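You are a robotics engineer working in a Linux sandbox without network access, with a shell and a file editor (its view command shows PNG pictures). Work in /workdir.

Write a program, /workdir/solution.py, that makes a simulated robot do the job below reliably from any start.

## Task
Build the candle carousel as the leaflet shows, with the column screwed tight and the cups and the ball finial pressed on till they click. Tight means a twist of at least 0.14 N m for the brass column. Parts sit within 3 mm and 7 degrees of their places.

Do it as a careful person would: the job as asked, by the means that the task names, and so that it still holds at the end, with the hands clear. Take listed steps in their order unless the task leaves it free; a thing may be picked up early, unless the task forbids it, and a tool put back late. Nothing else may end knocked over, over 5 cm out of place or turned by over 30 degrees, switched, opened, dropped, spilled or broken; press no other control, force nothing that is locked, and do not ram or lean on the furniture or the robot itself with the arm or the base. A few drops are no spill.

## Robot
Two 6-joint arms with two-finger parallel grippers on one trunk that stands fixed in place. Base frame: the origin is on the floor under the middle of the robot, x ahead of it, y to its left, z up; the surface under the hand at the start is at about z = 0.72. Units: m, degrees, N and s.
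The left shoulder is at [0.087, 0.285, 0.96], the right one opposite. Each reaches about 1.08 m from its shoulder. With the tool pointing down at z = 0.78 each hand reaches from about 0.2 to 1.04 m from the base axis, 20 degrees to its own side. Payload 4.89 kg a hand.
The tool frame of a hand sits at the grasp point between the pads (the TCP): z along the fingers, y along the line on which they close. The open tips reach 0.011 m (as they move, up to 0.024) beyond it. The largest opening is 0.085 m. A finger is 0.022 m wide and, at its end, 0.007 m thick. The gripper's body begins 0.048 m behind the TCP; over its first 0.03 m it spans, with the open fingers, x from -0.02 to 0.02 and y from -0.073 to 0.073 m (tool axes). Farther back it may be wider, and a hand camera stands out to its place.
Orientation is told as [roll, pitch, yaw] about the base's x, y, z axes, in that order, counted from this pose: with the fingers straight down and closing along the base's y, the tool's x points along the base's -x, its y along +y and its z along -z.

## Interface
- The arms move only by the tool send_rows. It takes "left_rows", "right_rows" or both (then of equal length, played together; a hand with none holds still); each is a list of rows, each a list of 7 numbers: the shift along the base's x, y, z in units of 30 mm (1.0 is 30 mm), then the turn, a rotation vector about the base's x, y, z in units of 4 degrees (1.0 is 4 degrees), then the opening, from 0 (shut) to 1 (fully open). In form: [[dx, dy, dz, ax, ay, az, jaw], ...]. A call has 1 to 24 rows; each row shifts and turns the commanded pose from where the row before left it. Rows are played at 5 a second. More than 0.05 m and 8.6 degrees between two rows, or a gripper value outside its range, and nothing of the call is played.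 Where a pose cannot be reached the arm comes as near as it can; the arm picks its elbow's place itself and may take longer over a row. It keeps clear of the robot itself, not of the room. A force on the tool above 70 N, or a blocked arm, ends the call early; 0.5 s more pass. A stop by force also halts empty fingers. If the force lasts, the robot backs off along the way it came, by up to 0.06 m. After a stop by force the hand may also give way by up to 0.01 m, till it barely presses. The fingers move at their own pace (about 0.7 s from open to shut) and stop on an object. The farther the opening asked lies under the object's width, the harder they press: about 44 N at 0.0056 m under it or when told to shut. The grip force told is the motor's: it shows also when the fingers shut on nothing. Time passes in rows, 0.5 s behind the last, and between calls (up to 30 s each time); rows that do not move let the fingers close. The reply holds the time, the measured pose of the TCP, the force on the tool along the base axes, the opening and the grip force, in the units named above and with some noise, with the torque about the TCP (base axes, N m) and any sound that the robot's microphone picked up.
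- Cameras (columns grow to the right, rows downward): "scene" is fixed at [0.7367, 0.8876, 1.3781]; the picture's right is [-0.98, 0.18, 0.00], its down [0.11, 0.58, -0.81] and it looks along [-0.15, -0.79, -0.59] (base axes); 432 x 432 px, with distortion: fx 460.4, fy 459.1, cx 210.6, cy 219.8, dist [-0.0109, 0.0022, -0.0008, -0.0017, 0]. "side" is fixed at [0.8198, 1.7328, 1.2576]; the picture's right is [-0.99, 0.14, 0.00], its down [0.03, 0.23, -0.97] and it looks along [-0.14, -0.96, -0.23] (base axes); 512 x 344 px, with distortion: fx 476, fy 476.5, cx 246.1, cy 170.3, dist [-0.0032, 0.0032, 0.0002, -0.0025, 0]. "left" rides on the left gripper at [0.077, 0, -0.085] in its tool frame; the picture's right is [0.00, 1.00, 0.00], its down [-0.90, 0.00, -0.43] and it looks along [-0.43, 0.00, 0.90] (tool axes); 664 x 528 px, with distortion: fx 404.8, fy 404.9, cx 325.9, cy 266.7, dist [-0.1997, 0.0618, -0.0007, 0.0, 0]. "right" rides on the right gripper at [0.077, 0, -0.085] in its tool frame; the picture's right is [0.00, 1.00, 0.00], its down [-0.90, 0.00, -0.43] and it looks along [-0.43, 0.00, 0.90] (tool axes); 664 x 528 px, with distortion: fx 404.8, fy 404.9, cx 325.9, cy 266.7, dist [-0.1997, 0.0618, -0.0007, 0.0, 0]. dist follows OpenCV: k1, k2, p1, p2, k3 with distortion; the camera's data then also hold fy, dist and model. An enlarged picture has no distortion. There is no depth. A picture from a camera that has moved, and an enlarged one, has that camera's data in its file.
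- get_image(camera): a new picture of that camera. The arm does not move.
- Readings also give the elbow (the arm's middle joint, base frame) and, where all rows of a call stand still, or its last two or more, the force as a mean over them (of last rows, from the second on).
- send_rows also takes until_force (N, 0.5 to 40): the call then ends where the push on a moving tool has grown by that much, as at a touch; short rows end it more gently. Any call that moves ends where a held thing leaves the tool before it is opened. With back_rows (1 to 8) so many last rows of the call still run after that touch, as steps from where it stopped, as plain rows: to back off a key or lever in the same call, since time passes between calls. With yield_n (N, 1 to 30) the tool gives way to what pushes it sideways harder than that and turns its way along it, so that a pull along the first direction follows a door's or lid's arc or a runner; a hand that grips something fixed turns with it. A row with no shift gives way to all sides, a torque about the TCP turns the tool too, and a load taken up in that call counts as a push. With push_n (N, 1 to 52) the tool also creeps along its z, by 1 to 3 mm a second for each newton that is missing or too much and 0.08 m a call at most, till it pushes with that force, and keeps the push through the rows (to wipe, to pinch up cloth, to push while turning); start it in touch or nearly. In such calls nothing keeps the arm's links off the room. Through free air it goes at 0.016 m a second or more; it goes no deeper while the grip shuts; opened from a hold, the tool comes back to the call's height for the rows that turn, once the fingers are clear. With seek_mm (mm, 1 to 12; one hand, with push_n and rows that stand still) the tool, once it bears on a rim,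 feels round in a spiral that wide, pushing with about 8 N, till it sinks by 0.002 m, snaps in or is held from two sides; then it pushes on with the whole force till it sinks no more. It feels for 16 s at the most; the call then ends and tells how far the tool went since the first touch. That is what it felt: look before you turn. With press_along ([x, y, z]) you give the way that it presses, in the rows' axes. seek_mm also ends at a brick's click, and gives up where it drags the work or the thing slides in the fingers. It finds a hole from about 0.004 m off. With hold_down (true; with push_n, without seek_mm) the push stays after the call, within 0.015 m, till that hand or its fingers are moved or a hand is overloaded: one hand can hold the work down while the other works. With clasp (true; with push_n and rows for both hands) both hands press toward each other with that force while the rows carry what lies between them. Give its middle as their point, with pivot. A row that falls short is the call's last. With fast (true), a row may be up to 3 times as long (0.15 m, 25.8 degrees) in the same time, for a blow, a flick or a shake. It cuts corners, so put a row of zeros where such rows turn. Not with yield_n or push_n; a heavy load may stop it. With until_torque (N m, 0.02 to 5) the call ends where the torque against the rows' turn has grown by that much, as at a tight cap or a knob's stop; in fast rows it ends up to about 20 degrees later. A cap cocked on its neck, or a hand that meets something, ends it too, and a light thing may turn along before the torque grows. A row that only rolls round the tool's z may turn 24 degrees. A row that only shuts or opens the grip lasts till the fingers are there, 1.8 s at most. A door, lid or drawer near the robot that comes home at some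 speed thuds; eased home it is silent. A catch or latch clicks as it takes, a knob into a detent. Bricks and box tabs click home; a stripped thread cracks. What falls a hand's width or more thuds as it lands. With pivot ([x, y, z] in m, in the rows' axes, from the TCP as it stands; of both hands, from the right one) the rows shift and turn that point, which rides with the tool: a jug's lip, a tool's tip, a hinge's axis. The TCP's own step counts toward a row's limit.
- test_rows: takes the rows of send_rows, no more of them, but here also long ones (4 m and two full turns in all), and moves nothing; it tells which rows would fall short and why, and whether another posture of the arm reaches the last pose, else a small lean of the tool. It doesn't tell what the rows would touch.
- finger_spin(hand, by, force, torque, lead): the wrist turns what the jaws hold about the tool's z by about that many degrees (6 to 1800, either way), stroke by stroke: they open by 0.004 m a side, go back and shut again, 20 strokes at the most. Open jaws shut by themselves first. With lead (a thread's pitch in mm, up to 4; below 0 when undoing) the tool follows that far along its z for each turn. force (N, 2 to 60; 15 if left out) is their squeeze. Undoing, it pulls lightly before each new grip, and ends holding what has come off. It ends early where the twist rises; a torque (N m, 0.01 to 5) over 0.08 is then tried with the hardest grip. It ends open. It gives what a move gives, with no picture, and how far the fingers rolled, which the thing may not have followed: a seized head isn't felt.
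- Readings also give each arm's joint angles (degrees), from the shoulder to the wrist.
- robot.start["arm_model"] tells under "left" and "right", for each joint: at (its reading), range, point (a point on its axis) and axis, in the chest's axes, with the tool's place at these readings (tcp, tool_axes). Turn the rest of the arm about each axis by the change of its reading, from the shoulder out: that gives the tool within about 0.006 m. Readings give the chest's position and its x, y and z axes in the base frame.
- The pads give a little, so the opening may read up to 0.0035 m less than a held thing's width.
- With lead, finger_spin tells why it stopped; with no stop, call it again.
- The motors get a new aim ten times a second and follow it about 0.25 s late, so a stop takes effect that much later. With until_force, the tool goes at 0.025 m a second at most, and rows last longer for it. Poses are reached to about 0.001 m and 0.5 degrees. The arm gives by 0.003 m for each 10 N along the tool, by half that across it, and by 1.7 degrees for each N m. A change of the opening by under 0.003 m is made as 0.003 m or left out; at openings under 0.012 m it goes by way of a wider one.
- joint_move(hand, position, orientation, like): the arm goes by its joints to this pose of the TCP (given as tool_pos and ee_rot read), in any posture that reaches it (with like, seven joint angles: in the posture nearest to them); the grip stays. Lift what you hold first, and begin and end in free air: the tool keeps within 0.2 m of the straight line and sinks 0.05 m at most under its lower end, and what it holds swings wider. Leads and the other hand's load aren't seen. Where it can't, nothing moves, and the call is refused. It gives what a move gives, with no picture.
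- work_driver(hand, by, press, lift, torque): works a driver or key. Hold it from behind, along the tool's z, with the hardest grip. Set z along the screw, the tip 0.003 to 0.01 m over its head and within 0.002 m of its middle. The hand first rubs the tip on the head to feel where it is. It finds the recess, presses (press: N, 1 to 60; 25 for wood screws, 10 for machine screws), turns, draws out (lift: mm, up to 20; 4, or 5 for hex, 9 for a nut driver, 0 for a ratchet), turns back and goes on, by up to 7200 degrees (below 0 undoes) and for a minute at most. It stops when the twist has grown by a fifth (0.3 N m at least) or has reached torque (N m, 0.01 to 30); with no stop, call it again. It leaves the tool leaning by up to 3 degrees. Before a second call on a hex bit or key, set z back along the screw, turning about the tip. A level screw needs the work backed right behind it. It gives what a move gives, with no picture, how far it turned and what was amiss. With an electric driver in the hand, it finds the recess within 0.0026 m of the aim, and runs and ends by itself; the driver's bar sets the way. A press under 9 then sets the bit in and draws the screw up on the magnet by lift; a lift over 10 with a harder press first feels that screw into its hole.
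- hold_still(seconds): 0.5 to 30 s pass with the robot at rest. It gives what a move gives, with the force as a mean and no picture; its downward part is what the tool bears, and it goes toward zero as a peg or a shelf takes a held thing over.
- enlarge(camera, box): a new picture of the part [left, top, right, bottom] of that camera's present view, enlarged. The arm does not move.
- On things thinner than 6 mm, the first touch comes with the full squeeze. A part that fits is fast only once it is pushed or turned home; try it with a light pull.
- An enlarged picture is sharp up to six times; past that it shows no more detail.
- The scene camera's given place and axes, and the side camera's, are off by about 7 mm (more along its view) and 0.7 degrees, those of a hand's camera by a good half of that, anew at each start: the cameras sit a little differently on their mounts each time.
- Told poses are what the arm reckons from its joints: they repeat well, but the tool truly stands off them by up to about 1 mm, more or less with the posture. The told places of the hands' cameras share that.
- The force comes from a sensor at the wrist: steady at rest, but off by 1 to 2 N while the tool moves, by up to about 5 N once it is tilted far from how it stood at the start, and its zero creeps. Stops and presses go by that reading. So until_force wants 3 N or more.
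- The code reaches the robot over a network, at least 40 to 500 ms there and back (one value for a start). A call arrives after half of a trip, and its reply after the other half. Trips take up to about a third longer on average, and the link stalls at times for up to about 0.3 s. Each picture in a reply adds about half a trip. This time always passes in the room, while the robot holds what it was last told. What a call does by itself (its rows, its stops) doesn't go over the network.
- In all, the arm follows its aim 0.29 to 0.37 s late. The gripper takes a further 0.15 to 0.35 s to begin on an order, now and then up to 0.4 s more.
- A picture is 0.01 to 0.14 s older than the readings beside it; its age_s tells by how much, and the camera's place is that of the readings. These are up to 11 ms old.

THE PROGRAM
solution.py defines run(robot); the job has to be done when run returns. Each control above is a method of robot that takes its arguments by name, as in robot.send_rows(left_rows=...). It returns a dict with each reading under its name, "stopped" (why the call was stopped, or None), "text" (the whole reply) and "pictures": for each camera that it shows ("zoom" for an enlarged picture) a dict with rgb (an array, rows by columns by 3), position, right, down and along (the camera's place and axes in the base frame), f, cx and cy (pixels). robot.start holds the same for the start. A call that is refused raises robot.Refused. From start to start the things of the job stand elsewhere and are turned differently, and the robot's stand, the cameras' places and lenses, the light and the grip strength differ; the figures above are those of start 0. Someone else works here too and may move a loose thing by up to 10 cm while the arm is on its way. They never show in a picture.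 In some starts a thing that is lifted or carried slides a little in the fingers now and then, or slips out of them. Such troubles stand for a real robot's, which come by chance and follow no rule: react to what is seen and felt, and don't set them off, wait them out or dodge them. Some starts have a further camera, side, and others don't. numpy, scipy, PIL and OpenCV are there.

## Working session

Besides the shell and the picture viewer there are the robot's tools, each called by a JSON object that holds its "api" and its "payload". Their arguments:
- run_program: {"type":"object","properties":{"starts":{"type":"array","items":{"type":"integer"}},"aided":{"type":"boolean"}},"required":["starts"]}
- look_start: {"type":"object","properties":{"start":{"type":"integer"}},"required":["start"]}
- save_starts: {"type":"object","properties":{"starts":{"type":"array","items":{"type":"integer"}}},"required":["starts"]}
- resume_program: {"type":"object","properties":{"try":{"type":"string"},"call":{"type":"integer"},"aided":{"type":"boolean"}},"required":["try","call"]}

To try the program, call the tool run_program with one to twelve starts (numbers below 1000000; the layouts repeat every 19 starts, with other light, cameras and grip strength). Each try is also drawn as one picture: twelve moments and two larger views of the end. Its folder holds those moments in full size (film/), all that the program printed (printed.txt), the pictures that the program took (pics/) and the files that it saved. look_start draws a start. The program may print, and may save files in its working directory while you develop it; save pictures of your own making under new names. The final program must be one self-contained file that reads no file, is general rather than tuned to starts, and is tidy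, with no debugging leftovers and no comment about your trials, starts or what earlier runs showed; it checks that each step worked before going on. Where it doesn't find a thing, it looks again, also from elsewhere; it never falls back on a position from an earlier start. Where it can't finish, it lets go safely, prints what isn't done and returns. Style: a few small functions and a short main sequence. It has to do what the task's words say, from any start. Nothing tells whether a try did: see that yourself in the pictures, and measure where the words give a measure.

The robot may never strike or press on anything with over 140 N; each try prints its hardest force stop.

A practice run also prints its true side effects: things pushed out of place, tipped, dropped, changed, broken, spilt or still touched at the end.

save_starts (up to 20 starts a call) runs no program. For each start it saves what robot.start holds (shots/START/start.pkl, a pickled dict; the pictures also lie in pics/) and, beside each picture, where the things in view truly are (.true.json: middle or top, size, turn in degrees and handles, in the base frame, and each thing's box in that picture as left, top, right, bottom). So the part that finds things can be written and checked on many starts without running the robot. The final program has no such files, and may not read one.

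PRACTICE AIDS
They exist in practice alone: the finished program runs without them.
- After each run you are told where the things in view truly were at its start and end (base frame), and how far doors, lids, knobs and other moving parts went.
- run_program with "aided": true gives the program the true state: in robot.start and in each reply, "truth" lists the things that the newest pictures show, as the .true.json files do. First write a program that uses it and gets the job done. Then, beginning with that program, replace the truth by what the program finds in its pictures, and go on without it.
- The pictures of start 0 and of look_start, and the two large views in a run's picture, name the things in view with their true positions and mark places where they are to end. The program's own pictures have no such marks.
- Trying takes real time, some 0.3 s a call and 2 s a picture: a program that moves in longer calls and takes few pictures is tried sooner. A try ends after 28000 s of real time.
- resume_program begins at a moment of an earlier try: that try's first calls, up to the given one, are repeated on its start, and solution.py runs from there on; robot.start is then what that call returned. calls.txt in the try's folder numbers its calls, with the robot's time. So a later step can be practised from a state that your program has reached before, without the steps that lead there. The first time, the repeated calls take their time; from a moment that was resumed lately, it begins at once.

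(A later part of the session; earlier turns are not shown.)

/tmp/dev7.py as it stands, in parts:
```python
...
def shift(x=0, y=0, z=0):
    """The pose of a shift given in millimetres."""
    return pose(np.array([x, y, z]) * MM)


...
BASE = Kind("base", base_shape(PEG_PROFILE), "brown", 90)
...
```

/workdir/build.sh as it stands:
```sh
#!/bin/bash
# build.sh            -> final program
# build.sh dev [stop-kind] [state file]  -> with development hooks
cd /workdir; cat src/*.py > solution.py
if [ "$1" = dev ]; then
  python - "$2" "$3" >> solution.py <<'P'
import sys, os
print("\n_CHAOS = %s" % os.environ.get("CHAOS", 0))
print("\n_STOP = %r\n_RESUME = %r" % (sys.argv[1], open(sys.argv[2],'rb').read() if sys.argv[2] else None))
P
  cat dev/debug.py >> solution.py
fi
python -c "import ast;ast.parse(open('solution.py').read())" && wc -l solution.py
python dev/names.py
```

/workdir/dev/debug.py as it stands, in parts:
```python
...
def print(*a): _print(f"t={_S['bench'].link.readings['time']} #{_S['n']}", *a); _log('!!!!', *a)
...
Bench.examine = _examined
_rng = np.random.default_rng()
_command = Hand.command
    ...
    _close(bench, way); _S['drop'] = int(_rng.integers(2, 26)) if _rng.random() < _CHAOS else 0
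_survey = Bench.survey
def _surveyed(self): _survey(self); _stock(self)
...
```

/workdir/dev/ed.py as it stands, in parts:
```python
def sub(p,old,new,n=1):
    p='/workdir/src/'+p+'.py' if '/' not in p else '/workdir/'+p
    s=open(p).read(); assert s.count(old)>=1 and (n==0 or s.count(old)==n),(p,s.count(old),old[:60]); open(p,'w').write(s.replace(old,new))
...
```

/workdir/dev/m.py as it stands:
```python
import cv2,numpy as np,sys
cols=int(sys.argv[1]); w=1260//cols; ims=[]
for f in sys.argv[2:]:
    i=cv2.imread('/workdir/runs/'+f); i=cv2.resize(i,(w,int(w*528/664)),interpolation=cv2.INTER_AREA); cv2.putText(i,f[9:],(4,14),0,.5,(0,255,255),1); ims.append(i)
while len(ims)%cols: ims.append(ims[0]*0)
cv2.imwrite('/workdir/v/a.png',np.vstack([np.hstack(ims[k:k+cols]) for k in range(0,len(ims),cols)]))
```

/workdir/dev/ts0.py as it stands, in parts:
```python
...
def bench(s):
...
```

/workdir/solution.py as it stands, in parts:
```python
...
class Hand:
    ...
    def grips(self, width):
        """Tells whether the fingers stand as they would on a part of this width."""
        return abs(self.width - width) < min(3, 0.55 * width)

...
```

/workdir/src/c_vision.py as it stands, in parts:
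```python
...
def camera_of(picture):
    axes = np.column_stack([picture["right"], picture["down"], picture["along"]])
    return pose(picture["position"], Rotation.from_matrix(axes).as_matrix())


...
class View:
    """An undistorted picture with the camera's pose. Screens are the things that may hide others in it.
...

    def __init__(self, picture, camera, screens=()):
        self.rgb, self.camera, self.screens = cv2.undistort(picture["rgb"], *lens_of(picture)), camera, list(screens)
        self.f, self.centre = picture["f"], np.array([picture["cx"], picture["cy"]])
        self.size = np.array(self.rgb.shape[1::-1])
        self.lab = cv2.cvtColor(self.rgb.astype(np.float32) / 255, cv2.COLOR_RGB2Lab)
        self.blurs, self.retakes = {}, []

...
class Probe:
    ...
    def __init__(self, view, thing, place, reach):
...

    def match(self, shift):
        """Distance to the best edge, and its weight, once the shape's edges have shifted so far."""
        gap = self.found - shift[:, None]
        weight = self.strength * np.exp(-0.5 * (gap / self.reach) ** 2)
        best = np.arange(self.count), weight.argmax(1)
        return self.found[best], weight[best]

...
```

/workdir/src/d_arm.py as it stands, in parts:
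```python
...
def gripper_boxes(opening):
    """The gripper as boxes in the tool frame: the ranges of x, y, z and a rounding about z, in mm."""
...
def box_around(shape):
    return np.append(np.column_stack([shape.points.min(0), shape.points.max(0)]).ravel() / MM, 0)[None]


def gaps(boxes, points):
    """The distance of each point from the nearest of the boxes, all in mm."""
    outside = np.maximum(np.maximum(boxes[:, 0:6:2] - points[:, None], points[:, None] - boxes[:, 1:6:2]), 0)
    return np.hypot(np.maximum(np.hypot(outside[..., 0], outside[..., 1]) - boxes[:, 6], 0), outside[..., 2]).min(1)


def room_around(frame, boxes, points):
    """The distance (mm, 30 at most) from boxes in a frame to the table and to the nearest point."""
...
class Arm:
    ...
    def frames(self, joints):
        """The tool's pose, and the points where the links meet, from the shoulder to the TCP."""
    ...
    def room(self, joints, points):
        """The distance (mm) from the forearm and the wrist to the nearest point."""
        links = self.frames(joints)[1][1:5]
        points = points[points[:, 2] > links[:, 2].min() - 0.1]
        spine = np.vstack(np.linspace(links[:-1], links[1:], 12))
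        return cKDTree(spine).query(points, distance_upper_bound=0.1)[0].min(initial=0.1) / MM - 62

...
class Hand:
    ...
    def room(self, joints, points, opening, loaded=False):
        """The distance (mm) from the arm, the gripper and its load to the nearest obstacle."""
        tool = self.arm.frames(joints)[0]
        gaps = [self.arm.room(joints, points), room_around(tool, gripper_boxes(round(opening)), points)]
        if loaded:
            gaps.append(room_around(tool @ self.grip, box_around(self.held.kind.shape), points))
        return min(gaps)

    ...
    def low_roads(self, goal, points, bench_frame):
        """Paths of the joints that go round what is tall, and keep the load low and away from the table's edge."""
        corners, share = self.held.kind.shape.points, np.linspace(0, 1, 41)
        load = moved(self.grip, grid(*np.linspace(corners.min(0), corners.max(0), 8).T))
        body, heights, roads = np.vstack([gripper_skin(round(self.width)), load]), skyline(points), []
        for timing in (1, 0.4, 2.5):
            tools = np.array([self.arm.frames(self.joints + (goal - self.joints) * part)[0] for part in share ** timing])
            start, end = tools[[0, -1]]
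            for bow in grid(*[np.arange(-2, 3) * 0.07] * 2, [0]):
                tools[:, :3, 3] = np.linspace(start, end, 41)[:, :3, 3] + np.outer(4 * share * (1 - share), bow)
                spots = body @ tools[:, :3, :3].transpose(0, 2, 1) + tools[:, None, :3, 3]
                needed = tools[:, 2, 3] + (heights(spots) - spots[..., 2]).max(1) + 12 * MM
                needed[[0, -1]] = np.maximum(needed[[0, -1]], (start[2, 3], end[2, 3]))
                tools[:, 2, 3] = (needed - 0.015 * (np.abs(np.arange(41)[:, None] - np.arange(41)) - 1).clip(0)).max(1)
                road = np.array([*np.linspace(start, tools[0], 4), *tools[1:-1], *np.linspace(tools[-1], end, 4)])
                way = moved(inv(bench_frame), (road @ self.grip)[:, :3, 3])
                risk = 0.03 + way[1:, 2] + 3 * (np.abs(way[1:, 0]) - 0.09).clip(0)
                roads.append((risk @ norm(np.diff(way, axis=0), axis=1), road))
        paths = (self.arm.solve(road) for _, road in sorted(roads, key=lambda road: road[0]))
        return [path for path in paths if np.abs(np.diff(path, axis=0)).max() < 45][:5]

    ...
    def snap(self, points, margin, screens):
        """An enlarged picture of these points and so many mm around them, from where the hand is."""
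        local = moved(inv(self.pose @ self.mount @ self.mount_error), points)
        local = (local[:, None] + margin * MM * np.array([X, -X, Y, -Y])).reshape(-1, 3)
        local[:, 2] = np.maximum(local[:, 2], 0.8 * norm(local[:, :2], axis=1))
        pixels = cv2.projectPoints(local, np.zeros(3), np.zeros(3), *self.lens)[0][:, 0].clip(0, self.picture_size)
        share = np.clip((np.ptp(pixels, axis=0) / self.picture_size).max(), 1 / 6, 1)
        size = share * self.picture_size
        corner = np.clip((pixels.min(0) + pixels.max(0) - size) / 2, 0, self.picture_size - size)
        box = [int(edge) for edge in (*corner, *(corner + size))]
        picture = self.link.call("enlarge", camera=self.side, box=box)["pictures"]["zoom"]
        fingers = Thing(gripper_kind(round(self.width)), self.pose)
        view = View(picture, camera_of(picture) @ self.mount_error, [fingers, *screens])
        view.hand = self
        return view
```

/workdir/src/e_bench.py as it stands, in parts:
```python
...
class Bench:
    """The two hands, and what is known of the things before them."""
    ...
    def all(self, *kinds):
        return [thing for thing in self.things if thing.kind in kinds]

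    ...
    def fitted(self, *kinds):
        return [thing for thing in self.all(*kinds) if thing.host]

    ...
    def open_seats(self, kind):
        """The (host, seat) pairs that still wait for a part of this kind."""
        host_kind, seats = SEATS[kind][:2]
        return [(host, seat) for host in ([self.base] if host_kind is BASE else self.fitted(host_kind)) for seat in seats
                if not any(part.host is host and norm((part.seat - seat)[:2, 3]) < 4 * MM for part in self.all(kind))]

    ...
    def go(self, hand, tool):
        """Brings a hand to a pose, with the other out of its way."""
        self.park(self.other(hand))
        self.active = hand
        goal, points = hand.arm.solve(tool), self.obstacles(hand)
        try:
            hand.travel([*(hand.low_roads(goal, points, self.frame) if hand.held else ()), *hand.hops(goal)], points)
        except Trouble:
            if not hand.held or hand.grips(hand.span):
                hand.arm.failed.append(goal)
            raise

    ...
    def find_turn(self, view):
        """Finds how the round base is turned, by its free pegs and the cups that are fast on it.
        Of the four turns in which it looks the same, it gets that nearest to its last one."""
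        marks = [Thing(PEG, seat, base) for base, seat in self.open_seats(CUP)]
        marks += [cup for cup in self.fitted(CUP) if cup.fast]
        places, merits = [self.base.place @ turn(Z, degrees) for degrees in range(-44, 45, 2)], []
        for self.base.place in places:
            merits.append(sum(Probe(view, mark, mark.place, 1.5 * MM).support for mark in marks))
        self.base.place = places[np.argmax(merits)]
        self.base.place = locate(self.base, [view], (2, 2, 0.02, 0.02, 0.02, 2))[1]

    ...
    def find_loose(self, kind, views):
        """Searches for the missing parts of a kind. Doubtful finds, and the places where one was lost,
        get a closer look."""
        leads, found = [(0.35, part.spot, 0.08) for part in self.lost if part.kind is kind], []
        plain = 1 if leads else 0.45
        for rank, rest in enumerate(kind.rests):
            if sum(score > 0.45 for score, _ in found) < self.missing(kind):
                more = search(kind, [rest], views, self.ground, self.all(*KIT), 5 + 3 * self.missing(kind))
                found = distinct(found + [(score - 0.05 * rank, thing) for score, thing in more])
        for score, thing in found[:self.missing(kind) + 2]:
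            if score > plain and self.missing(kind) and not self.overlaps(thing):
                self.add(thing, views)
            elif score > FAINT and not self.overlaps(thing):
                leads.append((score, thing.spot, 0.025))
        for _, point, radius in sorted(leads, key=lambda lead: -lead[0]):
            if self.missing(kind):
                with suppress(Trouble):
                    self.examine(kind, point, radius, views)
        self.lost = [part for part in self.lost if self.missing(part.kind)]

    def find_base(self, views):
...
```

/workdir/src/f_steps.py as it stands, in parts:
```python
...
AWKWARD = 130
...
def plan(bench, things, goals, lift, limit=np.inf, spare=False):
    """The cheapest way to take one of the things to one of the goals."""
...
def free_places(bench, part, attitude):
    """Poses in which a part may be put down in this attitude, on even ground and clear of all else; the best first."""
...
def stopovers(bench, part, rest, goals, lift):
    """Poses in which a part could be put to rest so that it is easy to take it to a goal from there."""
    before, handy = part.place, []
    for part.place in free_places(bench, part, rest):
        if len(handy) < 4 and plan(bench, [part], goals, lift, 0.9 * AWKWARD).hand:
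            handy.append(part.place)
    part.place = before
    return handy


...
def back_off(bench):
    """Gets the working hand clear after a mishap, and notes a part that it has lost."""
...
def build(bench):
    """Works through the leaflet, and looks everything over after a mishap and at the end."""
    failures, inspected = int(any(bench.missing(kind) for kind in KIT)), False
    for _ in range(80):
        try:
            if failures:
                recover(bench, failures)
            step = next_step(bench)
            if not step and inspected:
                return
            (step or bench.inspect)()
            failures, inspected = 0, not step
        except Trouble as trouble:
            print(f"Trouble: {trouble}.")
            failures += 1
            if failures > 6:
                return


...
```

```bash
cd /workdir && grep -n "rim vane" runs/033_start81/log.txt; n=$(grep -n "rim vane" runs/033_start81/log.txt | head -1 | cut -d: -f1); sed -n "$((n-14)),$((n+30))p" runs/033_start81/log.txt | cut -c1-200
```

```text
284:!!!! rim vane -5.4
292:!!!! rim vane -4.8
    #434 t=972.9 {'until_force': 6} p=[0.6834, -0.1281, 0.9225] F=[-0.3, -0.6, 1.2] Tz=-0.01 w=0.0017  row 11 (left hand): touch
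  inserted, left [-0.16 -0.08 -0.39] calls 3
   v108 vane a=0.58 d=[ 0.35  0.58 -0.03] r=[ 0.67 -0.58  0.11] at=[ 686.44 -105.2   893.65] 0.0s
== vane call 437 t=976.5 cpu=103
  pick vane cost 91 right at [ 522.63 -351.96  732.51] part tilt 33 doubt 2 tool tilt 6 hold tilt 0 lean 30 cpu=106
   v109 vane a=0.54 d=[ 0.3   0.45 -0.31] r=[0.32 0.88 0.11] at=[ 485.11 -408.41  733.24] 0.0s
    #442 t=995.2 {'until_force': 6} p=[0.4976, -0.3855, 0.7596] F=[0.0, 0.4, 0.6] Tz=-0.01 w=0.0139  
   v112 vane a=0.37 d=[-1.95 -0.12 -0.29] r=[ 0.01 -0.04 -0.37] at=[678.7  -89.42 930.18] 0.7s
   v113 hub a=0.48 d=[0.22 1.1  0.01] r=[-0.   -0.    0.04] at=[687.56 -95.35 875.08] 1.6s
    #454 t=1020.5 {'until_force': 6} p=[0.663, -0.0772, 0.9421] F=[-0.3, 0.7, 0.2] Tz=-0.03 w=0.0017  
    #455 t=1022.2 {'until_force': 6} p=[0.6631, -0.0773, 0.9381] F=[-0.1, 0.5, 0.8] Tz=-0.02 w=0.0017  
    #456 t=1024.7 {'until_force': 6} p=[0.663, -0.0769, 0.9305] F=[0.1, 0.7, 1.1] Tz=-0.02 w=0.0017  row 8 (right hand): touch
    #457 t=1026.8 {'push_n': 10} p=[0.6629, -0.0768, 0.9299] F=[-1.5, 0.5, 8.6] Tz=-0.02 w=0.0017  
  rim, left [0.16 0.27 7.21] calls 6
!!!! rim vane -5.4
   v116 vane a=0.33 d=[1.15 0.02 3.  ] r=[ 0.05 -0.7   0.31] at=[681.88 -90.09 931.48] 0.5s
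   v117 hub a=0.52 d=[ 0.1  -0.32  0.01] r=[ 0.   -0.   -1.12] at=[687.66 -95.67 875.09] 1.7s
    #468 t=1043.8 {'until_force': 6} p=[0.6624, -0.0764, 0.9399] F=[0.1, -0.2, 1.0] Tz=-0.02 w=0.0017  
    #469 t=1045.5 {'until_force': 6} p=[0.6623, -0.076, 0.9357] F=[0.5, 0.0, 1.0] Tz=-0.02 w=0.0017  
    #470 t=1047.8 {'until_force': 6} p=[0.6627, -0.0761, 0.9293] F=[0.1, 0.4, 0.7] Tz=-0.04 w=0.0017  row 7 (right hand): touch
    #471 t=1049.9 {'push_n': 10} p=[0.6626, -0.0755, 0.9284] F=[-2.9, -0.2, 9.6] Tz=-0.09 w=0.0017  
  rim, left [0.24 0.07 7.78] calls 6
!!!! rim vane -4.8
   v120 vane a=0.30 d=[1.08 0.03 2.  ] r=[ 0.04 -0.27  0.22] at=[680.96 -90.6  931.29] 0.4s
!!!! Trouble: the vane is not in the fingers as it was taken.
== vane call 484 t=1072.8 cpu=114
!!!! Trouble: the vane can't be brought to its place in this grip.
   v125 vane a=0.51 d=[0.19 0.01 3.43] r=[-0.   -4.81 -0.01] at=[827.42 104.7  781.38] 0.3s
    #495 t=1099.8 {'until_force': 4} p=[0.8278, 0.0721, 0.7744] F=[0.1, 2.4, 3.5] Tz=-0.03 w=0.0017  
   v131 base a=0.44 d=[ 1.    0.51 -0.  ] r=[ 0.  -0.   0.2] at=[688.12 -95.69 720.  ] 1.2s
   v131 base a=0.45 d=[ 0.01 -0.01 -0.  ] r=[ 0.   -0.    0.06] at=[688.14 -95.7  720.  ] 0.6s
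   v131 hub a=0.43 d=[-0.43 -0.09  0.  ] r=[-0.   0.   0.2] at=[687.69 -95.8  875.  ] 1.2s
   v132 base a=0.49 d=[-0.4 -0.5 -0. ] r=[-0.   -0.    0.02] at=[687.31 -96.28 720.  ] 1.2s
   v132 base a=0.49 d=[ 0.  0. -0.] r=[-0.   -0.    0.01] at=[687.31 -96.28 720.  ] 0.6s
   v132 hub a=0.46 d=[0.32 0.68 0.  ] r=[ 0.   -0.   -0.56] at=[687.61 -95.61 875.  ] 1.2s
   v131 candle a=0.51 d=[ 0.2   0.03 -1.75] r=[ 0.43 -0.43 -0.04] at=[631.85 -89.46 753.26] 0.6s
   v132 candle a=0.00 d=[0. 0. 0.] r=[0. 0. 0.] at=[631.36 -89.78 755.  ] 0.5s
   v131 candle a=0.33 d=[ 0.58 -0.4  -0.  ] r=[ 0.06  0.1  -0.  ] at=[693.96 -39.69 755.  ] 0.5s
   v132 candle a=0.52 d=[ 0.39 -0.39 -0.01] r=[ 0.14 -0.02 -0.02] at=[693.85 -39.62 755.  ] 0.6s
   v131 candle a=0.04 d=[ 0.17 -0.07  0.  ] r=[-0.03 -0.07 -0.  ] at=[ 682.03 -151.96  755.  ] 0.7s
   v132 candle a=0.47 d=[-0.6  -0.48 -0.03] r=[ 0.2  -0.23  0.  ] at=[ 681.37 -152.2   754.97] 0.6s
   v131 candle a=0.38 d=[ 0.6  -0.14  0.  ] r=[-0.01 -0.09  0.01] at=[ 744.56 -101.56  755.  ] 0.6s
   v132 candle a=0.39 d=[-0.06 -0.61 -0.02] r=[ 0.22 -0.09 -0.  ] at=[ 743.9  -101.88  754.98] 0.7s
   v131 hub a=0.44 d=[ 0.12 -0.11  0.18] r=[-0.19  0.3   0.3 ] at=[687.68 -95.75 875.18] 1.6s
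   v132 hub a=0.49 d=[-0.06 -0.07  0.21] r=[ 0.45 -0.33  0.29] at=[687.61 -95.6  875.21] 1.6s
```

```bash
cd /workdir && python dev/m.py 2 033_start81/o109_vane.jpg 033_start81/o112_vane.jpg 033_start81/o116_vane.jpg 033_start81/o125_vane.jpg
```

```text
(no output)
```

View /workdir/v/a.png

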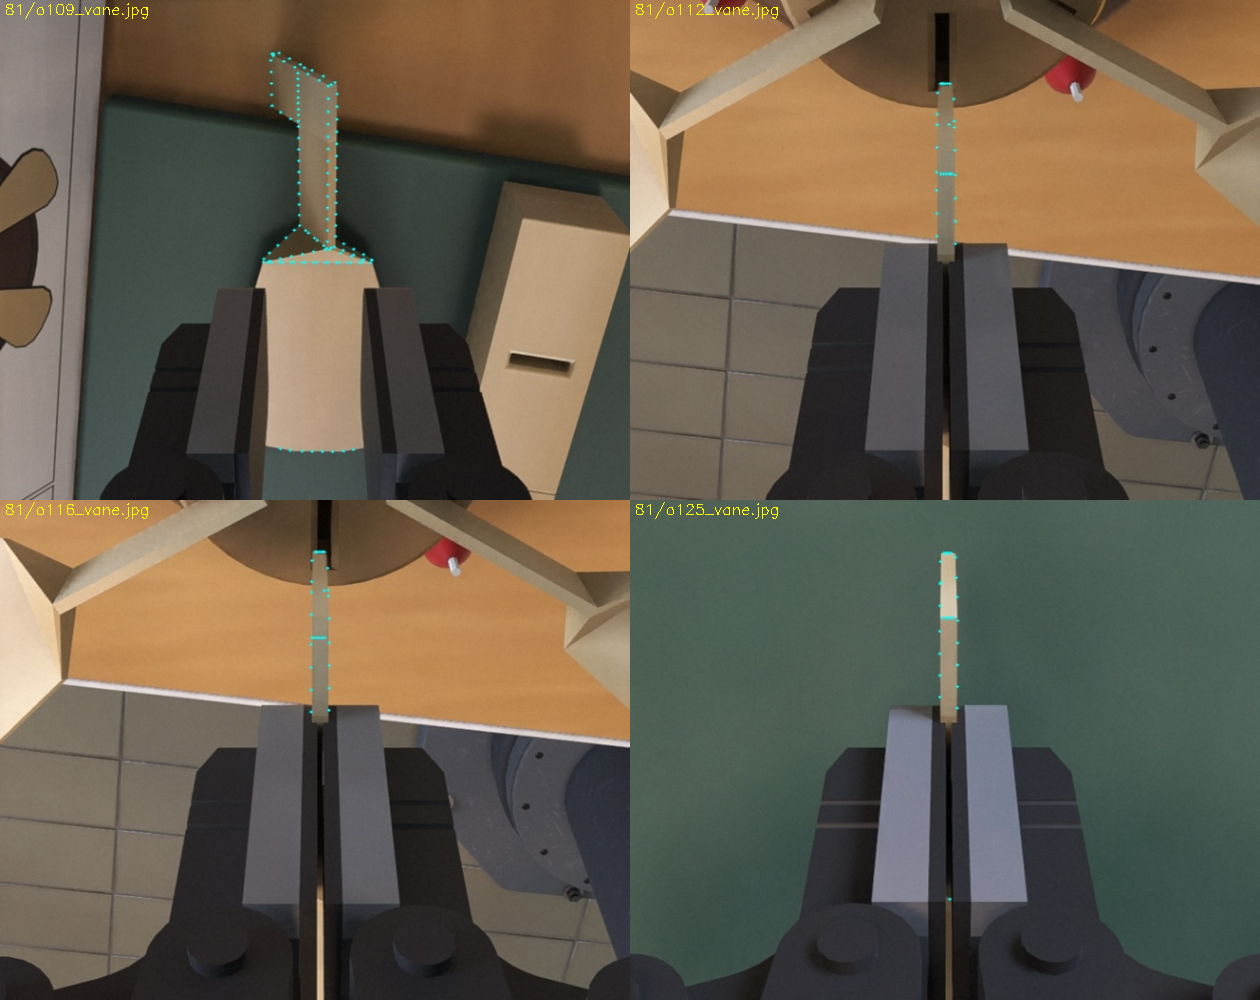

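```bash
cd /workdir && cp solution.py bak/v8_dev.py && cat > /tmp/e.py <<'E'
from ed import *
f='src/f_steps.py'
sub(f,'''    with suppress(Trouble):
        back_off(bench)
    with suppress(Trouble):
        if bench.active.held:''','''    with suppress(Trouble):
        if bench.active.held:''')
sub(f,'''            print(f"Trouble: {trouble}.")
            failures += 1
''','''            print(f"Trouble: {trouble}.")
            with suppress(Trouble):
                back_off(bench)
            failures += 1
''')
sub('src/e_bench.py','''            if not hand.held or hand.grips(hand.span):
''','''            if np.isfinite(goal).all() and (not hand.held or hand.grips(hand.span)):
''')
s=open('dev/debug.py').read()
a=s.index('_rng = np.random'); b=s.index('_survey = Bench.survey')
open('dev/debug.py','w').write(s[:a]+s[b:])
s=open('build.sh').read()
open('build.sh','w').write(s.replace('print("\\n_CHAOS = %s" % os.environ.get("CHAOS", 0))\n',''))
E
PYTHONPATH=dev python /tmp/e.py; grep -n CHAOS build.sh dev/debug.py; ./build.sh; awk 'length>120{print FILENAME": "FNR": "length}' src/*.py
```

```text
1764 solution.py
src/d_arm.py: 285: 121
src/e_bench.py: 37: 121
```

```bash
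cd /workdir && cat > /tmp/e.py <<'E'
from ed import *
d='src/d_arm.py'; e='src/e_bench.py'; c='src/c_vision.py'; f='src/f_steps.py'
sub(d,'''            tools = np.array([self.arm.frames(self.joints + (goal - self.joints) * part)[0] for part in share ** timing])
''','''            postures = self.joints + np.outer(share ** timing, goal - self.joints)
            tools = np.array([self.arm.frames(joints)[0] for joints in postures])
''')
sub(d,'''        gaps = [self.arm.room(joints, points), room_around(tool, gripper_boxes(round(opening)), points)]
        if loaded:
            gaps.append(room_around(tool @ self.grip, box_around(self.held.kind.shape), points))
        return min(gaps)''','''        rooms = [self.arm.room(joints, points), room_around(tool, gripper_boxes(round(opening)), points)]
        if loaded:
            rooms.append(room_around(tool @ self.grip, box_around(self.held.kind.shape), points))
        return min(rooms)''')
sub(d,'''        view = View(picture, camera_of(picture) @ self.mount_error, [fingers, *screens])
        view.hand = self
        return view''','''        return View(picture, camera_of(picture) @ self.mount_error, [fingers, *screens], self)''')
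sub(c,'''    def __init__(self, picture, camera, screens=()):''','''    def __init__(self, picture, camera, screens=(), hand=None):''')
sub(c,'''        self.blurs, self.retakes = {}, []''','''        self.hand, self.blurs, self.retakes = hand, {}, []''')
sub(c,'''    def match(self, shift):
        """Distance to the best edge, and its weight, once the shape's edges have shifted so far."""
        gap = self.found - shift[:, None]''','''    def match(self, shifts):
        """Distance to the best edge, and its weight, once the shape's edges have shifted so far."""
        gap = self.found - shifts[:, None]''')
sub(e,'''        return [(host, seat) for host in ([self.base] if host_kind is BASE else self.fitted(host_kind)) for seat in seats
''','''        hosts = [self.base] if host_kind is BASE else self.fitted(host_kind)
        return [(host, seat) for host, seat in itertools.product(hosts, seats)
''')
sub(e,'''        for self.base.place in places:
''','''        for place in places:
            self.base.place = place
''')
sub(f,'''    for part.place in free_places(bench, part, rest):
        if len(handy) < 4 and plan(bench, [part], goals, lift, 0.9 * AWKWARD).hand:
            handy.append(part.place)
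''','''    for place in free_places(bench, part, rest):
        part.place = place
        if len(handy) < 4 and plan(bench, [part], goals, lift, 0.9 * AWKWARD).hand:
            handy.append(place)
''')
E
PYTHONPATH=dev python /tmp/e.py; ./build.sh dev none; awk 'length>120{print FILENAME": "FNR": "length}' src/*.py; OMP_NUM_THREADS=1 timeout 300 python dev/tp.py 039_start99 | tail -8
```

```text
1879 solution.py
039_start99 col:l15; cup:l12; cup:l13; cup:l13; cup:l15; can:l8; can:l9; can:l12; can:l14; fin/81:l93 t42h40l0 >; hub:l35; van/31:l57 t22h0l10; van:l39; van:l40; van/34:l65 t32h10l0; van/37:l66 t24h10l10; van/31:l100 t5h10l30 >; van/34:r81 t25h0l10; fin:l28
```

{"api": "run_program", "payload": {"starts": [100,101,102,103,104,105,106,107,108,109]}}

```text
start 100: the program ran to its end; ended at 1010 s after 554 calls; force stops 0; side effects: none; picture: runs/040_start100/film.png
truly, at the start (base frame, m): carousel base middle [0.686, -0.096, 0.737], turned -141.0 degrees; chime candle middle [0.981, 0.064, 0.771], turned -135.0 degrees; chime candle middle [0.942, 0.024, 0.771], turned -135.0 degrees; chime candle middle [0.902, -0.015, 0.771], turned -135.0 degrees; chime candle middle [0.863, -0.055, 0.771], turned -135.0 degrees; fan hub middle [0.717, 0.099, 0.734], turned -51.0 degrees; fan vane middle [0.517, -0.196, 0.752], turned -45.0 degrees; fan vane middle [0.473, -0.24, 0.752], turned -45.0 degrees; fan vane middle [0.429, -0.283, 0.752], turned -45.0 degrees; fan vane middle [0.596, -0.275, 0.752], turned -45.0 degrees; fan vane middle [0.512, -0.37, 0.731], turned 53.0 degrees; fan vane middle [0.371, -0.344, 0.727], turned -59.0 degrees; brass column middle [0.872, 0.165, 0.812], turned -135.0 degrees; candle cup middle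 [0.949, 0.105, 0.743], turned -111.0 degrees; candle cup middle [0.893, 0.073, 0.743], turned -135.0 degrees; candle cup middle [0.817, 0.07, 0.743], turned 105.0 degrees
truly, at the end (base frame, m): carousel base middle [0.69, -0.097, 0.737], turned -146.0 degrees; chime candle middle [0.745, -0.108, 0.794], turned 109.0 degrees; chime candle middle [0.679, -0.153, 0.794], turned -86.0 degrees; chime candle middle [0.634, -0.087, 0.794], turned -116.0 degrees; chime candle middle [0.7, -0.042, 0.794], turned -177.0 degrees; fan hub middle [0.69, -0.098, 0.884], turned -99.0 degrees; fan vane middle [0.699, -0.041, 0.895], turned 81.0 degrees; fan vane middle [0.636, -0.118, 0.895], turned -159.0 degrees; fan vane middle [0.743, -0.077, 0.895], turned 21.0 degrees; fan vane middle [0.734, -0.134, 0.895], turned -39.0 degrees; fan vane middle [0.645, -0.061, 0.895], turned 141.0 degrees; fan vane middle [0.681, -0.154, 0.895], turned -99.0 degrees; brass column middle [0.69, -0.097, 0.824], turned -149.0 degrees; candle cup middle [0.745, -0.108, 0.755], turned 150.0 degrees; candle cup middle [0.634, -0.087, 0.755], turned -145.0 degrees; candle cup middle [0.7, -0.042, 0.755], turned 84.0 degrees
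t=864.4 #476 rim vane -2.2
t=880.0 #489 rim vane -3.1
t=1010.3 #554 The carousel is built.

start 101: the program ran to its end; ended at 986 s after 533 calls; force stops 0; side effects: none; picture: runs/040_start101/film.png
truly, at the start (base frame, m): carousel base middle [0.622, -0.084, 0.737], turned -129.0 degrees; chime candle middle [0.946, 0.099, 0.771], turned -135.0 degrees; chime candle middle [0.906, 0.06, 0.771], turned -135.0 degrees; chime candle middle [0.867, 0.02, 0.771], turned -135.0 degrees; chime candle middle [0.827, -0.02, 0.771], turned -135.0 degrees; fan hub middle [0.687, 0.046, 0.733], turned 39.0 degrees; fan vane middle [0.482, -0.16, 0.752], turned -45.0 degrees; fan vane middle [0.438, -0.204, 0.752], turned -45.0 degrees; fan vane middle [0.394, -0.248, 0.752], turned -45.0 degrees; fan vane middle [0.561, -0.24, 0.752], turned -45.0 degrees; fan vane middle [0.517, -0.283, 0.752], turned -45.0 degrees; fan vane middle [0.473, -0.327, 0.752], turned -45.0 degrees; brass column middle [0.836, 0.2, 0.812], turned -135.0 degrees; candle cup middle [0.897, 0.148, 0.743], turned -135.0 degrees; candle cup middle [0.858, 0.108, 0.743], turned -135.0 degrees; candle cup middle [0.792, 0.133, 0.743], turned -16.0 degrees
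truly, at the end (base frame, m): carousel base middle [0.628, -0.086, 0.737], turned -134.0 degrees; chime candle middle [0.684, -0.085, 0.794], turned 151.0 degrees; chime candle middle [0.571, -0.087, 0.794], turned -104.0 degrees; chime candle middle [0.629, -0.143, 0.794], turned -119.0 degrees; chime candle middle [0.627, -0.03, 0.794], turned -164.0 degrees; fan hub middle [0.628, -0.086, 0.884], turned 45.0 degrees; fan vane middle [0.587, -0.127, 0.895], turned -135.0 degrees; fan vane middle [0.613, -0.031, 0.895], turned 105.0 degrees; fan vane middle [0.643, -0.141, 0.895], turned -75.0 degrees; fan vane middle [0.683, -0.101, 0.895], turned -15.0 degrees; fan vane middle [0.668, -0.045, 0.895], turned 45.0 degrees; fan vane middle [0.572, -0.071, 0.895], turned 165.0 degrees; brass column middle [0.628, -0.086, 0.824], turned -170.0 degrees; candle cup middle [0.684, -0.085, 0.755], turned -178.0 degrees; candle cup middle [0.629, -0.143, 0.755], turned -163.0 degrees; candle cup middle [0.627, -0.03, 0.755], turned -25.0 degrees
t=821.1 #440 rim vane 0.8
t=985.7 #533 The carousel is built.

start 102: the program ran to its end; ended at 1105 s after 521 calls; force stops 0; side effects: none; picture: runs/040_start102/film.png
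truly, at the start (base frame, m): carousel base middle [0.54, -0.034, 0.737], turned -137.0 degrees; chime candle middle [0.84, 0.134, 0.771], turned -135.0 degrees; chime candle middle [0.8, 0.095, 0.771], turned -135.0 degrees; chime candle middle [0.761, 0.055, 0.771], turned -135.0 degrees; chime candle middle [0.721, 0.016, 0.771], turned -135.0 degrees; fan hub middle [0.759, 0.337, 0.729], turned 102.0 degrees; fan vane middle [0.272, -0.324, 0.727], turned -31.0 degrees; fan vane middle [0.332, -0.169, 0.752], turned -45.0 degrees; fan vane middle [0.288, -0.213, 0.752], turned -45.0 degrees; fan vane middle [0.455, -0.204, 0.752], turned -45.0 degrees; fan vane middle [0.411, -0.248, 0.752], turned -45.0 degrees; fan vane middle [0.367, -0.292, 0.752], turned -45.0 degrees; brass column middle [0.73, 0.235, 0.812], turned -135.0 degrees; candle cup middle [0.828, 0.187, 0.743], turned 152.0 degrees; candle cup middle [0.752, 0.144, 0.743], turned -135.0 degrees; candle cup middle [0.699, 0.093, 0.743], turned 26.0 degrees
truly, at the end (base frame, m): carousel base middle [0.541, -0.04, 0.737], turned -147.0 degrees; chime candle middle [0.486, -0.028, 0.794], turned 179.0 degrees; chime candle middle [0.529, -0.095, 0.794], turned -147.0 degrees; chime candle middle [0.597, -0.052, 0.794], turned -148.0 degrees; chime candle middle [0.553, 0.015, 0.794], turned -117.0 degrees; fan hub middle [0.541, -0.04, 0.884], turned 33.0 degrees; fan vane middle [0.491, -0.013, 0.895], turned 153.0 degrees; fan vane middle [0.493, -0.071, 0.895], turned -147.0 degrees; fan vane middle [0.539, 0.017, 0.895], turned 93.0 degrees; fan vane middle [0.592, -0.066, 0.895], turned -27.0 degrees; fan vane middle [0.544, -0.097, 0.895], turned -87.0 degrees; fan vane middle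 [0.59, -0.009, 0.895], turned 33.0 degrees; brass column middle [0.541, -0.04, 0.824], turned -149.0 degrees; candle cup middle [0.529, -0.095, 0.755], turned 50.0 degrees; candle cup middle [0.597, -0.052, 0.755], turned -146.0 degrees; candle cup middle [0.553, 0.015, 0.755], turned 10.0 degrees
t=1105.2 #521 The carousel is built.

start 103: the program ran to its end; ended at 912 s after 522 calls; force stops 0; side effects: none; picture: runs/040_start103/film.png
truly, at the start (base frame, m): carousel base middle [0.669, -0.101, 0.737], turned -136.0 degrees; chime candle middle [0.975, 0.056, 0.771], turned -133.0 degrees; chime candle middle [0.937, 0.014, 0.771], turned -133.0 degrees; chime candle middle [0.899, -0.027, 0.771], turned -133.0 degrees; chime candle middle [0.861, -0.068, 0.771], turned -133.0 degrees; fan hub middle [0.912, 0.231, 0.729], turned 80.0 degrees; fan vane middle [0.517, -0.196, 0.752], turned -45.0 degrees; fan vane middle [0.473, -0.24, 0.752], turned -45.0 degrees; fan vane middle [0.429, -0.284, 0.752], turned -45.0 degrees; fan vane middle [0.596, -0.275, 0.752], turned -45.0 degrees; fan vane middle [0.371, -0.379, 0.727], turned -19.0 degrees; fan vane middle [0.55, -0.34, 0.735], turned -130.0 degrees; brass column middle [0.862, 0.152, 0.812], turned -133.0 degrees; candle cup middle [0.993, 0.124, 0.735], turned 113.0 degrees; candle cup middle [0.886, 0.061, 0.743], turned -133.0 degrees; candle cup middle [0.848, 0.02, 0.743], turned -133.0 degrees
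truly, at the end (base frame, m): carousel base middle [0.674, -0.103, 0.737], turned -142.0 degrees; chime candle middle [0.731, -0.11, 0.794], turned 128.0 degrees; chime candle middle [0.618, -0.097, 0.794], turned 158.0 degrees; chime candle middle [0.668, -0.16, 0.794], turned -142.0 degrees; chime candle middle [0.681, -0.047, 0.794], turned -112.0 degrees; fan hub middle [0.674, -0.104, 0.884], turned 68.0 degrees; fan vane middle [0.696, -0.051, 0.895], turned 68.0 degrees; fan vane middle [0.731, -0.096, 0.895], turned 8.0 degrees; fan vane middle [0.618, -0.111, 0.895], turned -172.0 degrees; fan vane middle [0.709, -0.149, 0.895], turned -52.0 degrees; fan vane middle [0.652, -0.157, 0.895], turned -112.0 degrees; fan vane middle [0.639, -0.058, 0.895], turned 128.0 degrees; brass column middle [0.674, -0.103, 0.824], turned -170.0 degrees; candle cup middle [0.618, -0.097, 0.755], turned 137.0 degrees; candle cup middle [0.668, -0.16, 0.755], turned -140.0 degrees; candle cup middle [0.73, -0.11, 0.755], turned -126.0 degrees
t=912.1 #522 The carousel is built.

start 104: the program ran to its end; ended at 1007 s after 534 calls; force stops 0; side effects: none; picture: runs/040_start104/film.png
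truly, at the start (base frame, m): carousel base middle [0.593, 0.018, 0.737], turned 32.0 degrees; chime candle middle [0.911, 0.205, 0.771], turned -135.0 degrees; chime candle middle [0.871, 0.165, 0.771], turned -135.0 degrees; chime candle middle [0.832, 0.126, 0.771], turned -135.0 degrees; chime candle middle [0.792, 0.086, 0.771], turned -135.0 degrees; fan hub middle [0.712, 0.119, 0.737], turned 56.0 degrees; fan vane middle [0.352, -0.262, 0.727], turned -75.0 degrees; fan vane middle [0.402, -0.097, 0.752], turned -45.0 degrees; fan vane middle [0.358, -0.141, 0.752], turned -45.0 degrees; fan vane middle [0.296, -0.151, 0.727], turned 125.0 degrees; fan vane middle [0.481, -0.176, 0.752], turned -45.0 degrees; fan vane middle [0.438, -0.22, 0.752], turned -45.0 degrees; brass column middle [0.801, 0.306, 0.812], turned -135.0 degrees; candle cup middle [0.858, 0.289, 0.743], turned 59.0 degrees; candle cup middle [0.771, 0.254, 0.743], turned -165.0 degrees; candle cup middle [0.783, 0.175, 0.743], turned -135.0 degrees
truly, at the end (base frame, m): carousel base middle [0.593, 0.017, 0.737], turned 32.0 degrees; chime candle middle [0.58, -0.037, 0.794], turned 152.0 degrees; chime candle middle [0.538, 0.031, 0.794], turned -148.0 degrees; chime candle middle [0.648, 0.004, 0.794], turned 152.0 degrees; chime candle middle [0.607, 0.072, 0.794], turned -119.0 degrees; fan hub middle [0.593, 0.017, 0.884], turned 32.0 degrees; fan vane middle [0.595, -0.04, 0.895], turned -88.0 degrees; fan vane middle [0.644, -0.01, 0.895], turned -28.0 degrees; fan vane middle [0.592, 0.075, 0.895], turned 92.0 degrees; fan vane middle [0.543, 0.045, 0.895], turned 152.0 degrees; fan vane middle [0.642, 0.047, 0.895], turned 32.0 degrees; fan vane middle [0.544, -0.013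, 0.895], turned -148.0 degrees; brass column middle [0.593, 0.017, 0.824], turned -156.0 degrees; candle cup middle [0.648, 0.004, 0.755], turned 45.0 degrees; candle cup middle [0.606, 0.072, 0.755], turned 166.0 degrees; candle cup middle [0.58, -0.038, 0.755], turned -143.0 degrees
t=281.4 #117 Trouble: the fingers missed the cup.
t=1006.9 #534 The carousel is built.

start 105: the program ran to its end; ended at 1030 s after 549 calls; force stops 0; side effects: none; picture: runs/040_start105/film.png
truly, at the start (base frame, m): carousel base middle [0.608, -0.13, 0.737], turned -136.0 degrees; chime candle middle [0.911, 0.064, 0.771], turned -135.0 degrees; chime candle middle [0.871, 0.024, 0.771], turned -135.0 degrees; chime candle middle [0.832, -0.015, 0.771], turned -135.0 degrees; chime candle middle [0.792, -0.055, 0.771], turned -135.0 degrees; fan hub middle [0.503, -0.036, 0.729], turned -135.0 degrees; fan vane middle [0.446, -0.196, 0.752], turned -45.0 degrees; fan vane middle [0.402, -0.24, 0.752], turned -45.0 degrees; fan vane middle [0.351, -0.317, 0.731], turned -141.0 degrees; fan vane middle [0.525, -0.275, 0.752], turned -45.0 degrees; fan vane middle [0.482, -0.319, 0.752], turned -45.0 degrees; fan vane middle [0.375, -0.439, 0.727], turned 24.0 degrees; brass column middle [0.801, 0.165, 0.812], turned -135.0 degrees; candle cup middle [0.851, 0.188, 0.735], turned 166.0 degrees; candle cup middle [0.809, 0.093, 0.743], turned -154.0 degrees; candle cup middle [0.783, 0.033, 0.743], turned -135.0 degrees
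truly, at the end (base frame, m): carousel base middle [0.611, -0.132, 0.737], turned -140.0 degrees; chime candle middle [0.554, -0.127, 0.794], turned 175.0 degrees; chime candle middle [0.605, -0.189, 0.794], turned -125.0 degrees; chime candle middle [0.616, -0.076, 0.794], turned -150.0 degrees; chime candle middle [0.667, -0.138, 0.794], turned -168.0 degrees; fan hub middle [0.611, -0.133, 0.884], turned -138.0 degrees; fan vane middle [0.568, -0.171, 0.895], turned -138.0 degrees; fan vane middle [0.599, -0.077, 0.895], turned 102.0 degrees; fan vane middle [0.556, -0.115, 0.895], turned 162.0 degrees; fan vane middle [0.666, -0.15, 0.895], turned -18.0 degrees; fan vane middle [0.623, -0.189, 0.895], turned -78.0 degrees; fan vane middle [0.653, -0.094, 0.895], turned 42.0 degrees; brass column middle [0.611, -0.132, 0.824], turned -146.0 degrees; candle cup middle [0.667, -0.138, 0.755], turned 144.0 degrees; candle cup middle [0.554, -0.127, 0.755], turned -159.0 degrees; candle cup middle [0.616, -0.076, 0.755], turned -150.0 degrees
t=104.9 #35 Trouble: the left arm was stopped on its way: stopped in row 4 (left hand): the held thing left the tool; the commanded pose is now the measured one.
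t=770.6 #409 rim vane -1.0
t=1030.2 #549 The carousel is built.

start 106: the program ran to its end; ended at 1066 s after 526 calls; force stops 0; side effects: none; picture: runs/040_start106/film.png
truly, at the start (base frame, m): carousel base middle [0.7, -0.032, 0.737], turned 45.0 degrees; chime candle middle [0.981, 0.135, 0.771], turned -135.0 degrees; chime candle middle [0.942, 0.095, 0.771], turned -135.0 degrees; chime candle middle [0.902, 0.055, 0.771], turned -135.0 degrees; chime candle middle [0.863, 0.016, 0.771], turned -135.0 degrees; fan hub middle [0.916, 0.316, 0.729], turned 62.0 degrees; fan vane middle [0.547, -0.09, 0.731], turned -121.0 degrees; fan vane middle [0.473, -0.169, 0.752], turned -45.0 degrees; fan vane middle [0.429, -0.213, 0.752], turned -45.0 degrees; fan vane middle [0.451, -0.354, 0.727], turned -157.0 degrees; fan vane middle [0.615, -0.181, 0.731], turned 72.0 degrees; fan vane middle [0.4, -0.316, 0.727], turned 17.0 degrees; brass column middle [0.872, 0.236, 0.812], turned -135.0 degrees; candle cup middle [0.938, 0.178, 0.743], turned -165.0 degrees; candle cup middle [0.893, 0.144, 0.743], turned -135.0 degrees; candle cup middle [0.853, 0.104, 0.743], turned -135.0 degrees
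truly, at the end (base frame, m): carousel base middle [0.707, -0.033, 0.737], turned 38.0 degrees; chime candle middle [0.763, -0.04, 0.794], turned 128.0 degrees; chime candle middle [0.7, -0.089, 0.794], turned -82.0 degrees; chime candle middle [0.713, 0.023, 0.794], turned 174.0 degrees; chime candle middle [0.65, -0.026, 0.794], turned 173.0 degrees; fan hub middle [0.707, -0.033, 0.884], turned 54.0 degrees; fan vane middle [0.673, -0.08, 0.895], turned -126.0 degrees; fan vane middle [0.73, -0.085, 0.895], turned -66.0 degrees; fan vane middle [0.764, -0.038, 0.895], turned -6.0 degrees; fan vane middle [0.65, -0.028, 0.895], turned 174.0 degrees; fan vane middle [0.74, 0.013, 0.895], turned 54.0 degrees; fan vane middle [0.683, 0.019, 0.895], turned 114.0 degrees; brass column middle [0.707, -0.033, 0.824], turned -164.0 degrees; candle cup middle [0.7, -0.089, 0.755], turned 8.0 degrees; candle cup middle [0.65, -0.026, 0.755], turned -143.0 degrees; candle cup middle [0.763, -0.04, 0.755], turned -142.0 degrees
t=1065.5 #526 The carousel is built.

start 107: the program ran to its end; ended at 1083 s after 536 calls; force stops 0; side effects: none; picture: runs/040_start107/film.png
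truly, at the start (base frame, m): carousel base middle [0.677, 0.012, 0.737], turned 136.0 degrees; chime candle middle [0.981, 0.205, 0.771], turned -135.0 degrees; chime candle middle [0.942, 0.165, 0.771], turned -135.0 degrees; chime candle middle [0.902, 0.126, 0.771], turned -135.0 degrees; chime candle middle [0.863, 0.086, 0.771], turned -135.0 degrees; fan hub middle [0.922, 0.382, 0.729], turned 5.0 degrees; fan vane middle [0.579, 0.086, 0.727], turned 36.0 degrees; fan vane middle [0.473, -0.098, 0.752], turned -45.0 degrees; fan vane middle [0.429, -0.142, 0.752], turned -45.0 degrees; fan vane middle [0.596, -0.134, 0.752], turned -45.0 degrees; fan vane middle [0.552, -0.177, 0.752], turned -45.0 degrees; fan vane middle [0.508, -0.221, 0.752], turned -45.0 degrees; brass column middle [0.872, 0.306, 0.812], turned -135.0 degrees; candle cup middle [0.979, 0.287, 0.736], turned 87.0 degrees; candle cup middle [0.914, 0.198, 0.743], turned -159.0 degrees; candle cup middle [0.837, 0.22, 0.743], turned -128.0 degrees
truly, at the end (base frame, m): carousel base middle [0.682, 0.013, 0.737], turned 131.0 degrees; chime candle middle [0.686, 0.069, 0.794], turned 160.0 degrees; chime candle middle [0.625, 0.017, 0.794], turned -124.0 degrees; chime candle middle [0.677, -0.044, 0.794], turned -125.0 degrees; chime candle middle [0.738, 0.008, 0.794], turned -170.0 degrees; fan hub middle [0.682, 0.013, 0.884], turned -47.0 degrees; fan vane middle [0.699, 0.068, 0.895], turned 73.0 degrees; fan vane middle [0.626, 0.0, 0.895], turned -167.0 degrees; fan vane middle [0.738, 0.025, 0.895], turned 13.0 degrees; fan vane middle [0.72, -0.03, 0.895], turned -47.0 degrees; fan vane middle [0.665, -0.042, 0.895], turned -107.0 degrees; fan vane middle [0.642,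 0.054, 0.895], turned 134.0 degrees; brass column middle [0.682, 0.013, 0.824], turned 177.0 degrees; candle cup middle [0.677, -0.044, 0.755], turned 10.0 degrees; candle cup middle [0.738, 0.008, 0.755], turned -164.0 degrees; candle cup middle [0.686, 0.069, 0.755], turned -126.0 degrees
t=1082.5 #536 The carousel is built.

start 108: the program ran to its end; ended at 932 s after 523 calls; force stops 0; side effects: none; picture: runs/040_start108/film.png
truly, at the start (base frame, m): carousel base middle [0.637, -0.162, 0.737], turned -131.0 degrees; chime candle middle [0.946, 0.028, 0.771], turned -135.0 degrees; chime candle middle [0.907, -0.011, 0.771], turned -135.0 degrees; chime candle middle [0.867, -0.051, 0.771], turned -135.0 degrees; chime candle middle [0.827, -0.091, 0.771], turned -135.0 degrees; fan hub middle [0.779, 0.171, 0.729], turned 155.0 degrees; fan vane middle [0.481, -0.231, 0.752], turned -45.0 degrees; fan vane middle [0.438, -0.275, 0.752], turned -45.0 degrees; fan vane middle [0.394, -0.319, 0.752], turned -45.0 degrees; fan vane middle [0.561, -0.31, 0.752], turned -45.0 degrees; fan vane middle [0.517, -0.354, 0.752], turned -45.0 degrees; fan vane middle [0.364, -0.383, 0.727], turned 123.0 degrees; brass column middle [0.837, 0.129, 0.812], turned -135.0 degrees; candle cup middle [0.897, 0.077, 0.743], turned -135.0 degrees; candle cup middle [0.858, 0.037, 0.743], turned -135.0 degrees; candle cup middle [0.829, -0.006, 0.743], turned -25.0 degrees
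truly, at the end (base frame, m): carousel base middle [0.639, -0.164, 0.737], turned -133.0 degrees; chime candle middle [0.695, -0.162, 0.794], turned 138.0 degrees; chime candle middle [0.641, -0.22, 0.794], turned -73.0 degrees; chime candle middle [0.637, -0.107, 0.794], turned -163.0 degrees; chime candle middle [0.582, -0.166, 0.794], turned -178.0 degrees; fan hub middle [0.639, -0.164, 0.884], turned 123.0 degrees; fan vane middle [0.67, -0.213, 0.895], turned -57.0 degrees; fan vane middle [0.581, -0.167, 0.895], turned -177.0 degrees; fan vane middle [0.696, -0.161, 0.895], turned 3.0 degrees; fan vane middle [0.665, -0.113, 0.895], turned 63.0 degrees; fan vane middle [0.612, -0.215, 0.895], turned -117.0 degrees; fan vane middle [0.608, -0.116, 0.895], turned 123.0 degrees; brass column middle [0.639, -0.164, 0.824], turned -170.0 degrees; candle cup middle [0.582, -0.166, 0.755], turned -134.0 degrees; candle cup middle [0.695, -0.162, 0.755], turned -178.0 degrees; candle cup middle [0.64, -0.221, 0.755], turned -68.0 degrees
t=834.9 #472 rim vane -0.7
t=931.8 #523 The carousel is built.

start 109: the program ran to its end; ended at 1036 s after 552 calls; force stops 0; side effects: none; picture: runs/040_start109/film.png
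truly, at the start (base frame, m): carousel base middle [0.626, 0.073, 0.737], turned -130.0 degrees; chime candle middle [0.946, 0.24, 0.771], turned -135.0 degrees; chime candle middle [0.907, 0.201, 0.771], turned -135.0 degrees; chime candle middle [0.867, 0.161, 0.771], turned -135.0 degrees; chime candle middle [0.827, 0.122, 0.771], turned -135.0 degrees; fan hub middle [0.969, 0.357, 0.729], turned -51.0 degrees; fan vane middle [0.481, -0.019, 0.752], turned -45.0 degrees; fan vane middle [0.438, -0.063, 0.752], turned -45.0 degrees; fan vane middle [0.394, -0.107, 0.752], turned -45.0 degrees; fan vane middle [0.561, -0.098, 0.752], turned -45.0 degrees; fan vane middle [0.517, -0.142, 0.752], turned -45.0 degrees; fan vane middle [0.372, -0.191, 0.727], turned -69.0 degrees; brass column middle [0.837, 0.342, 0.812], turned -135.0 degrees; candle cup middle [0.897, 0.289, 0.743], turned -135.0 degrees; candle cup middle [0.878, 0.233, 0.743], turned -157.0 degrees; candle cup middle [0.817, 0.252, 0.743], turned -40.0 degrees
truly, at the end (base frame, m): carousel base middle [0.628, 0.074, 0.737], turned -131.0 degrees; chime candle middle [0.571, 0.07, 0.794], turned -116.0 degrees; chime candle middle [0.624, 0.13, 0.794], turned -71.0 degrees; chime candle middle [0.631, 0.018, 0.794], turned 168.0 degrees; chime candle middle [0.684, 0.078, 0.794], turned -161.0 degrees; fan hub middle [0.628, 0.074, 0.884], turned -29.0 degrees; fan vane middle [0.678, 0.045, 0.895], turned -29.0 degrees; fan vane middle [0.628, 0.131, 0.895], turned 91.0 degrees; fan vane middle [0.677, 0.103, 0.895], turned 31.0 degrees; fan vane middle [0.579, 0.044, 0.895], turned -149.0 degrees; fan vane middle [0.629, 0.016, 0.895], turned -89.0 degrees; fan vane middle [0.578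, 0.102, 0.895], turned 151.0 degrees; brass column middle [0.628, 0.074, 0.824], turned -164.0 degrees; candle cup middle [0.571, 0.07, 0.755], turned 168.0 degrees; candle cup middle [0.631, 0.017, 0.755], turned 117.0 degrees; candle cup middle [0.684, 0.077, 0.755], turned -35.0 degrees
t=427.4 #211 Trouble: the fingers missed the cup.
t=1036.0 #552 The carousel is built.
```

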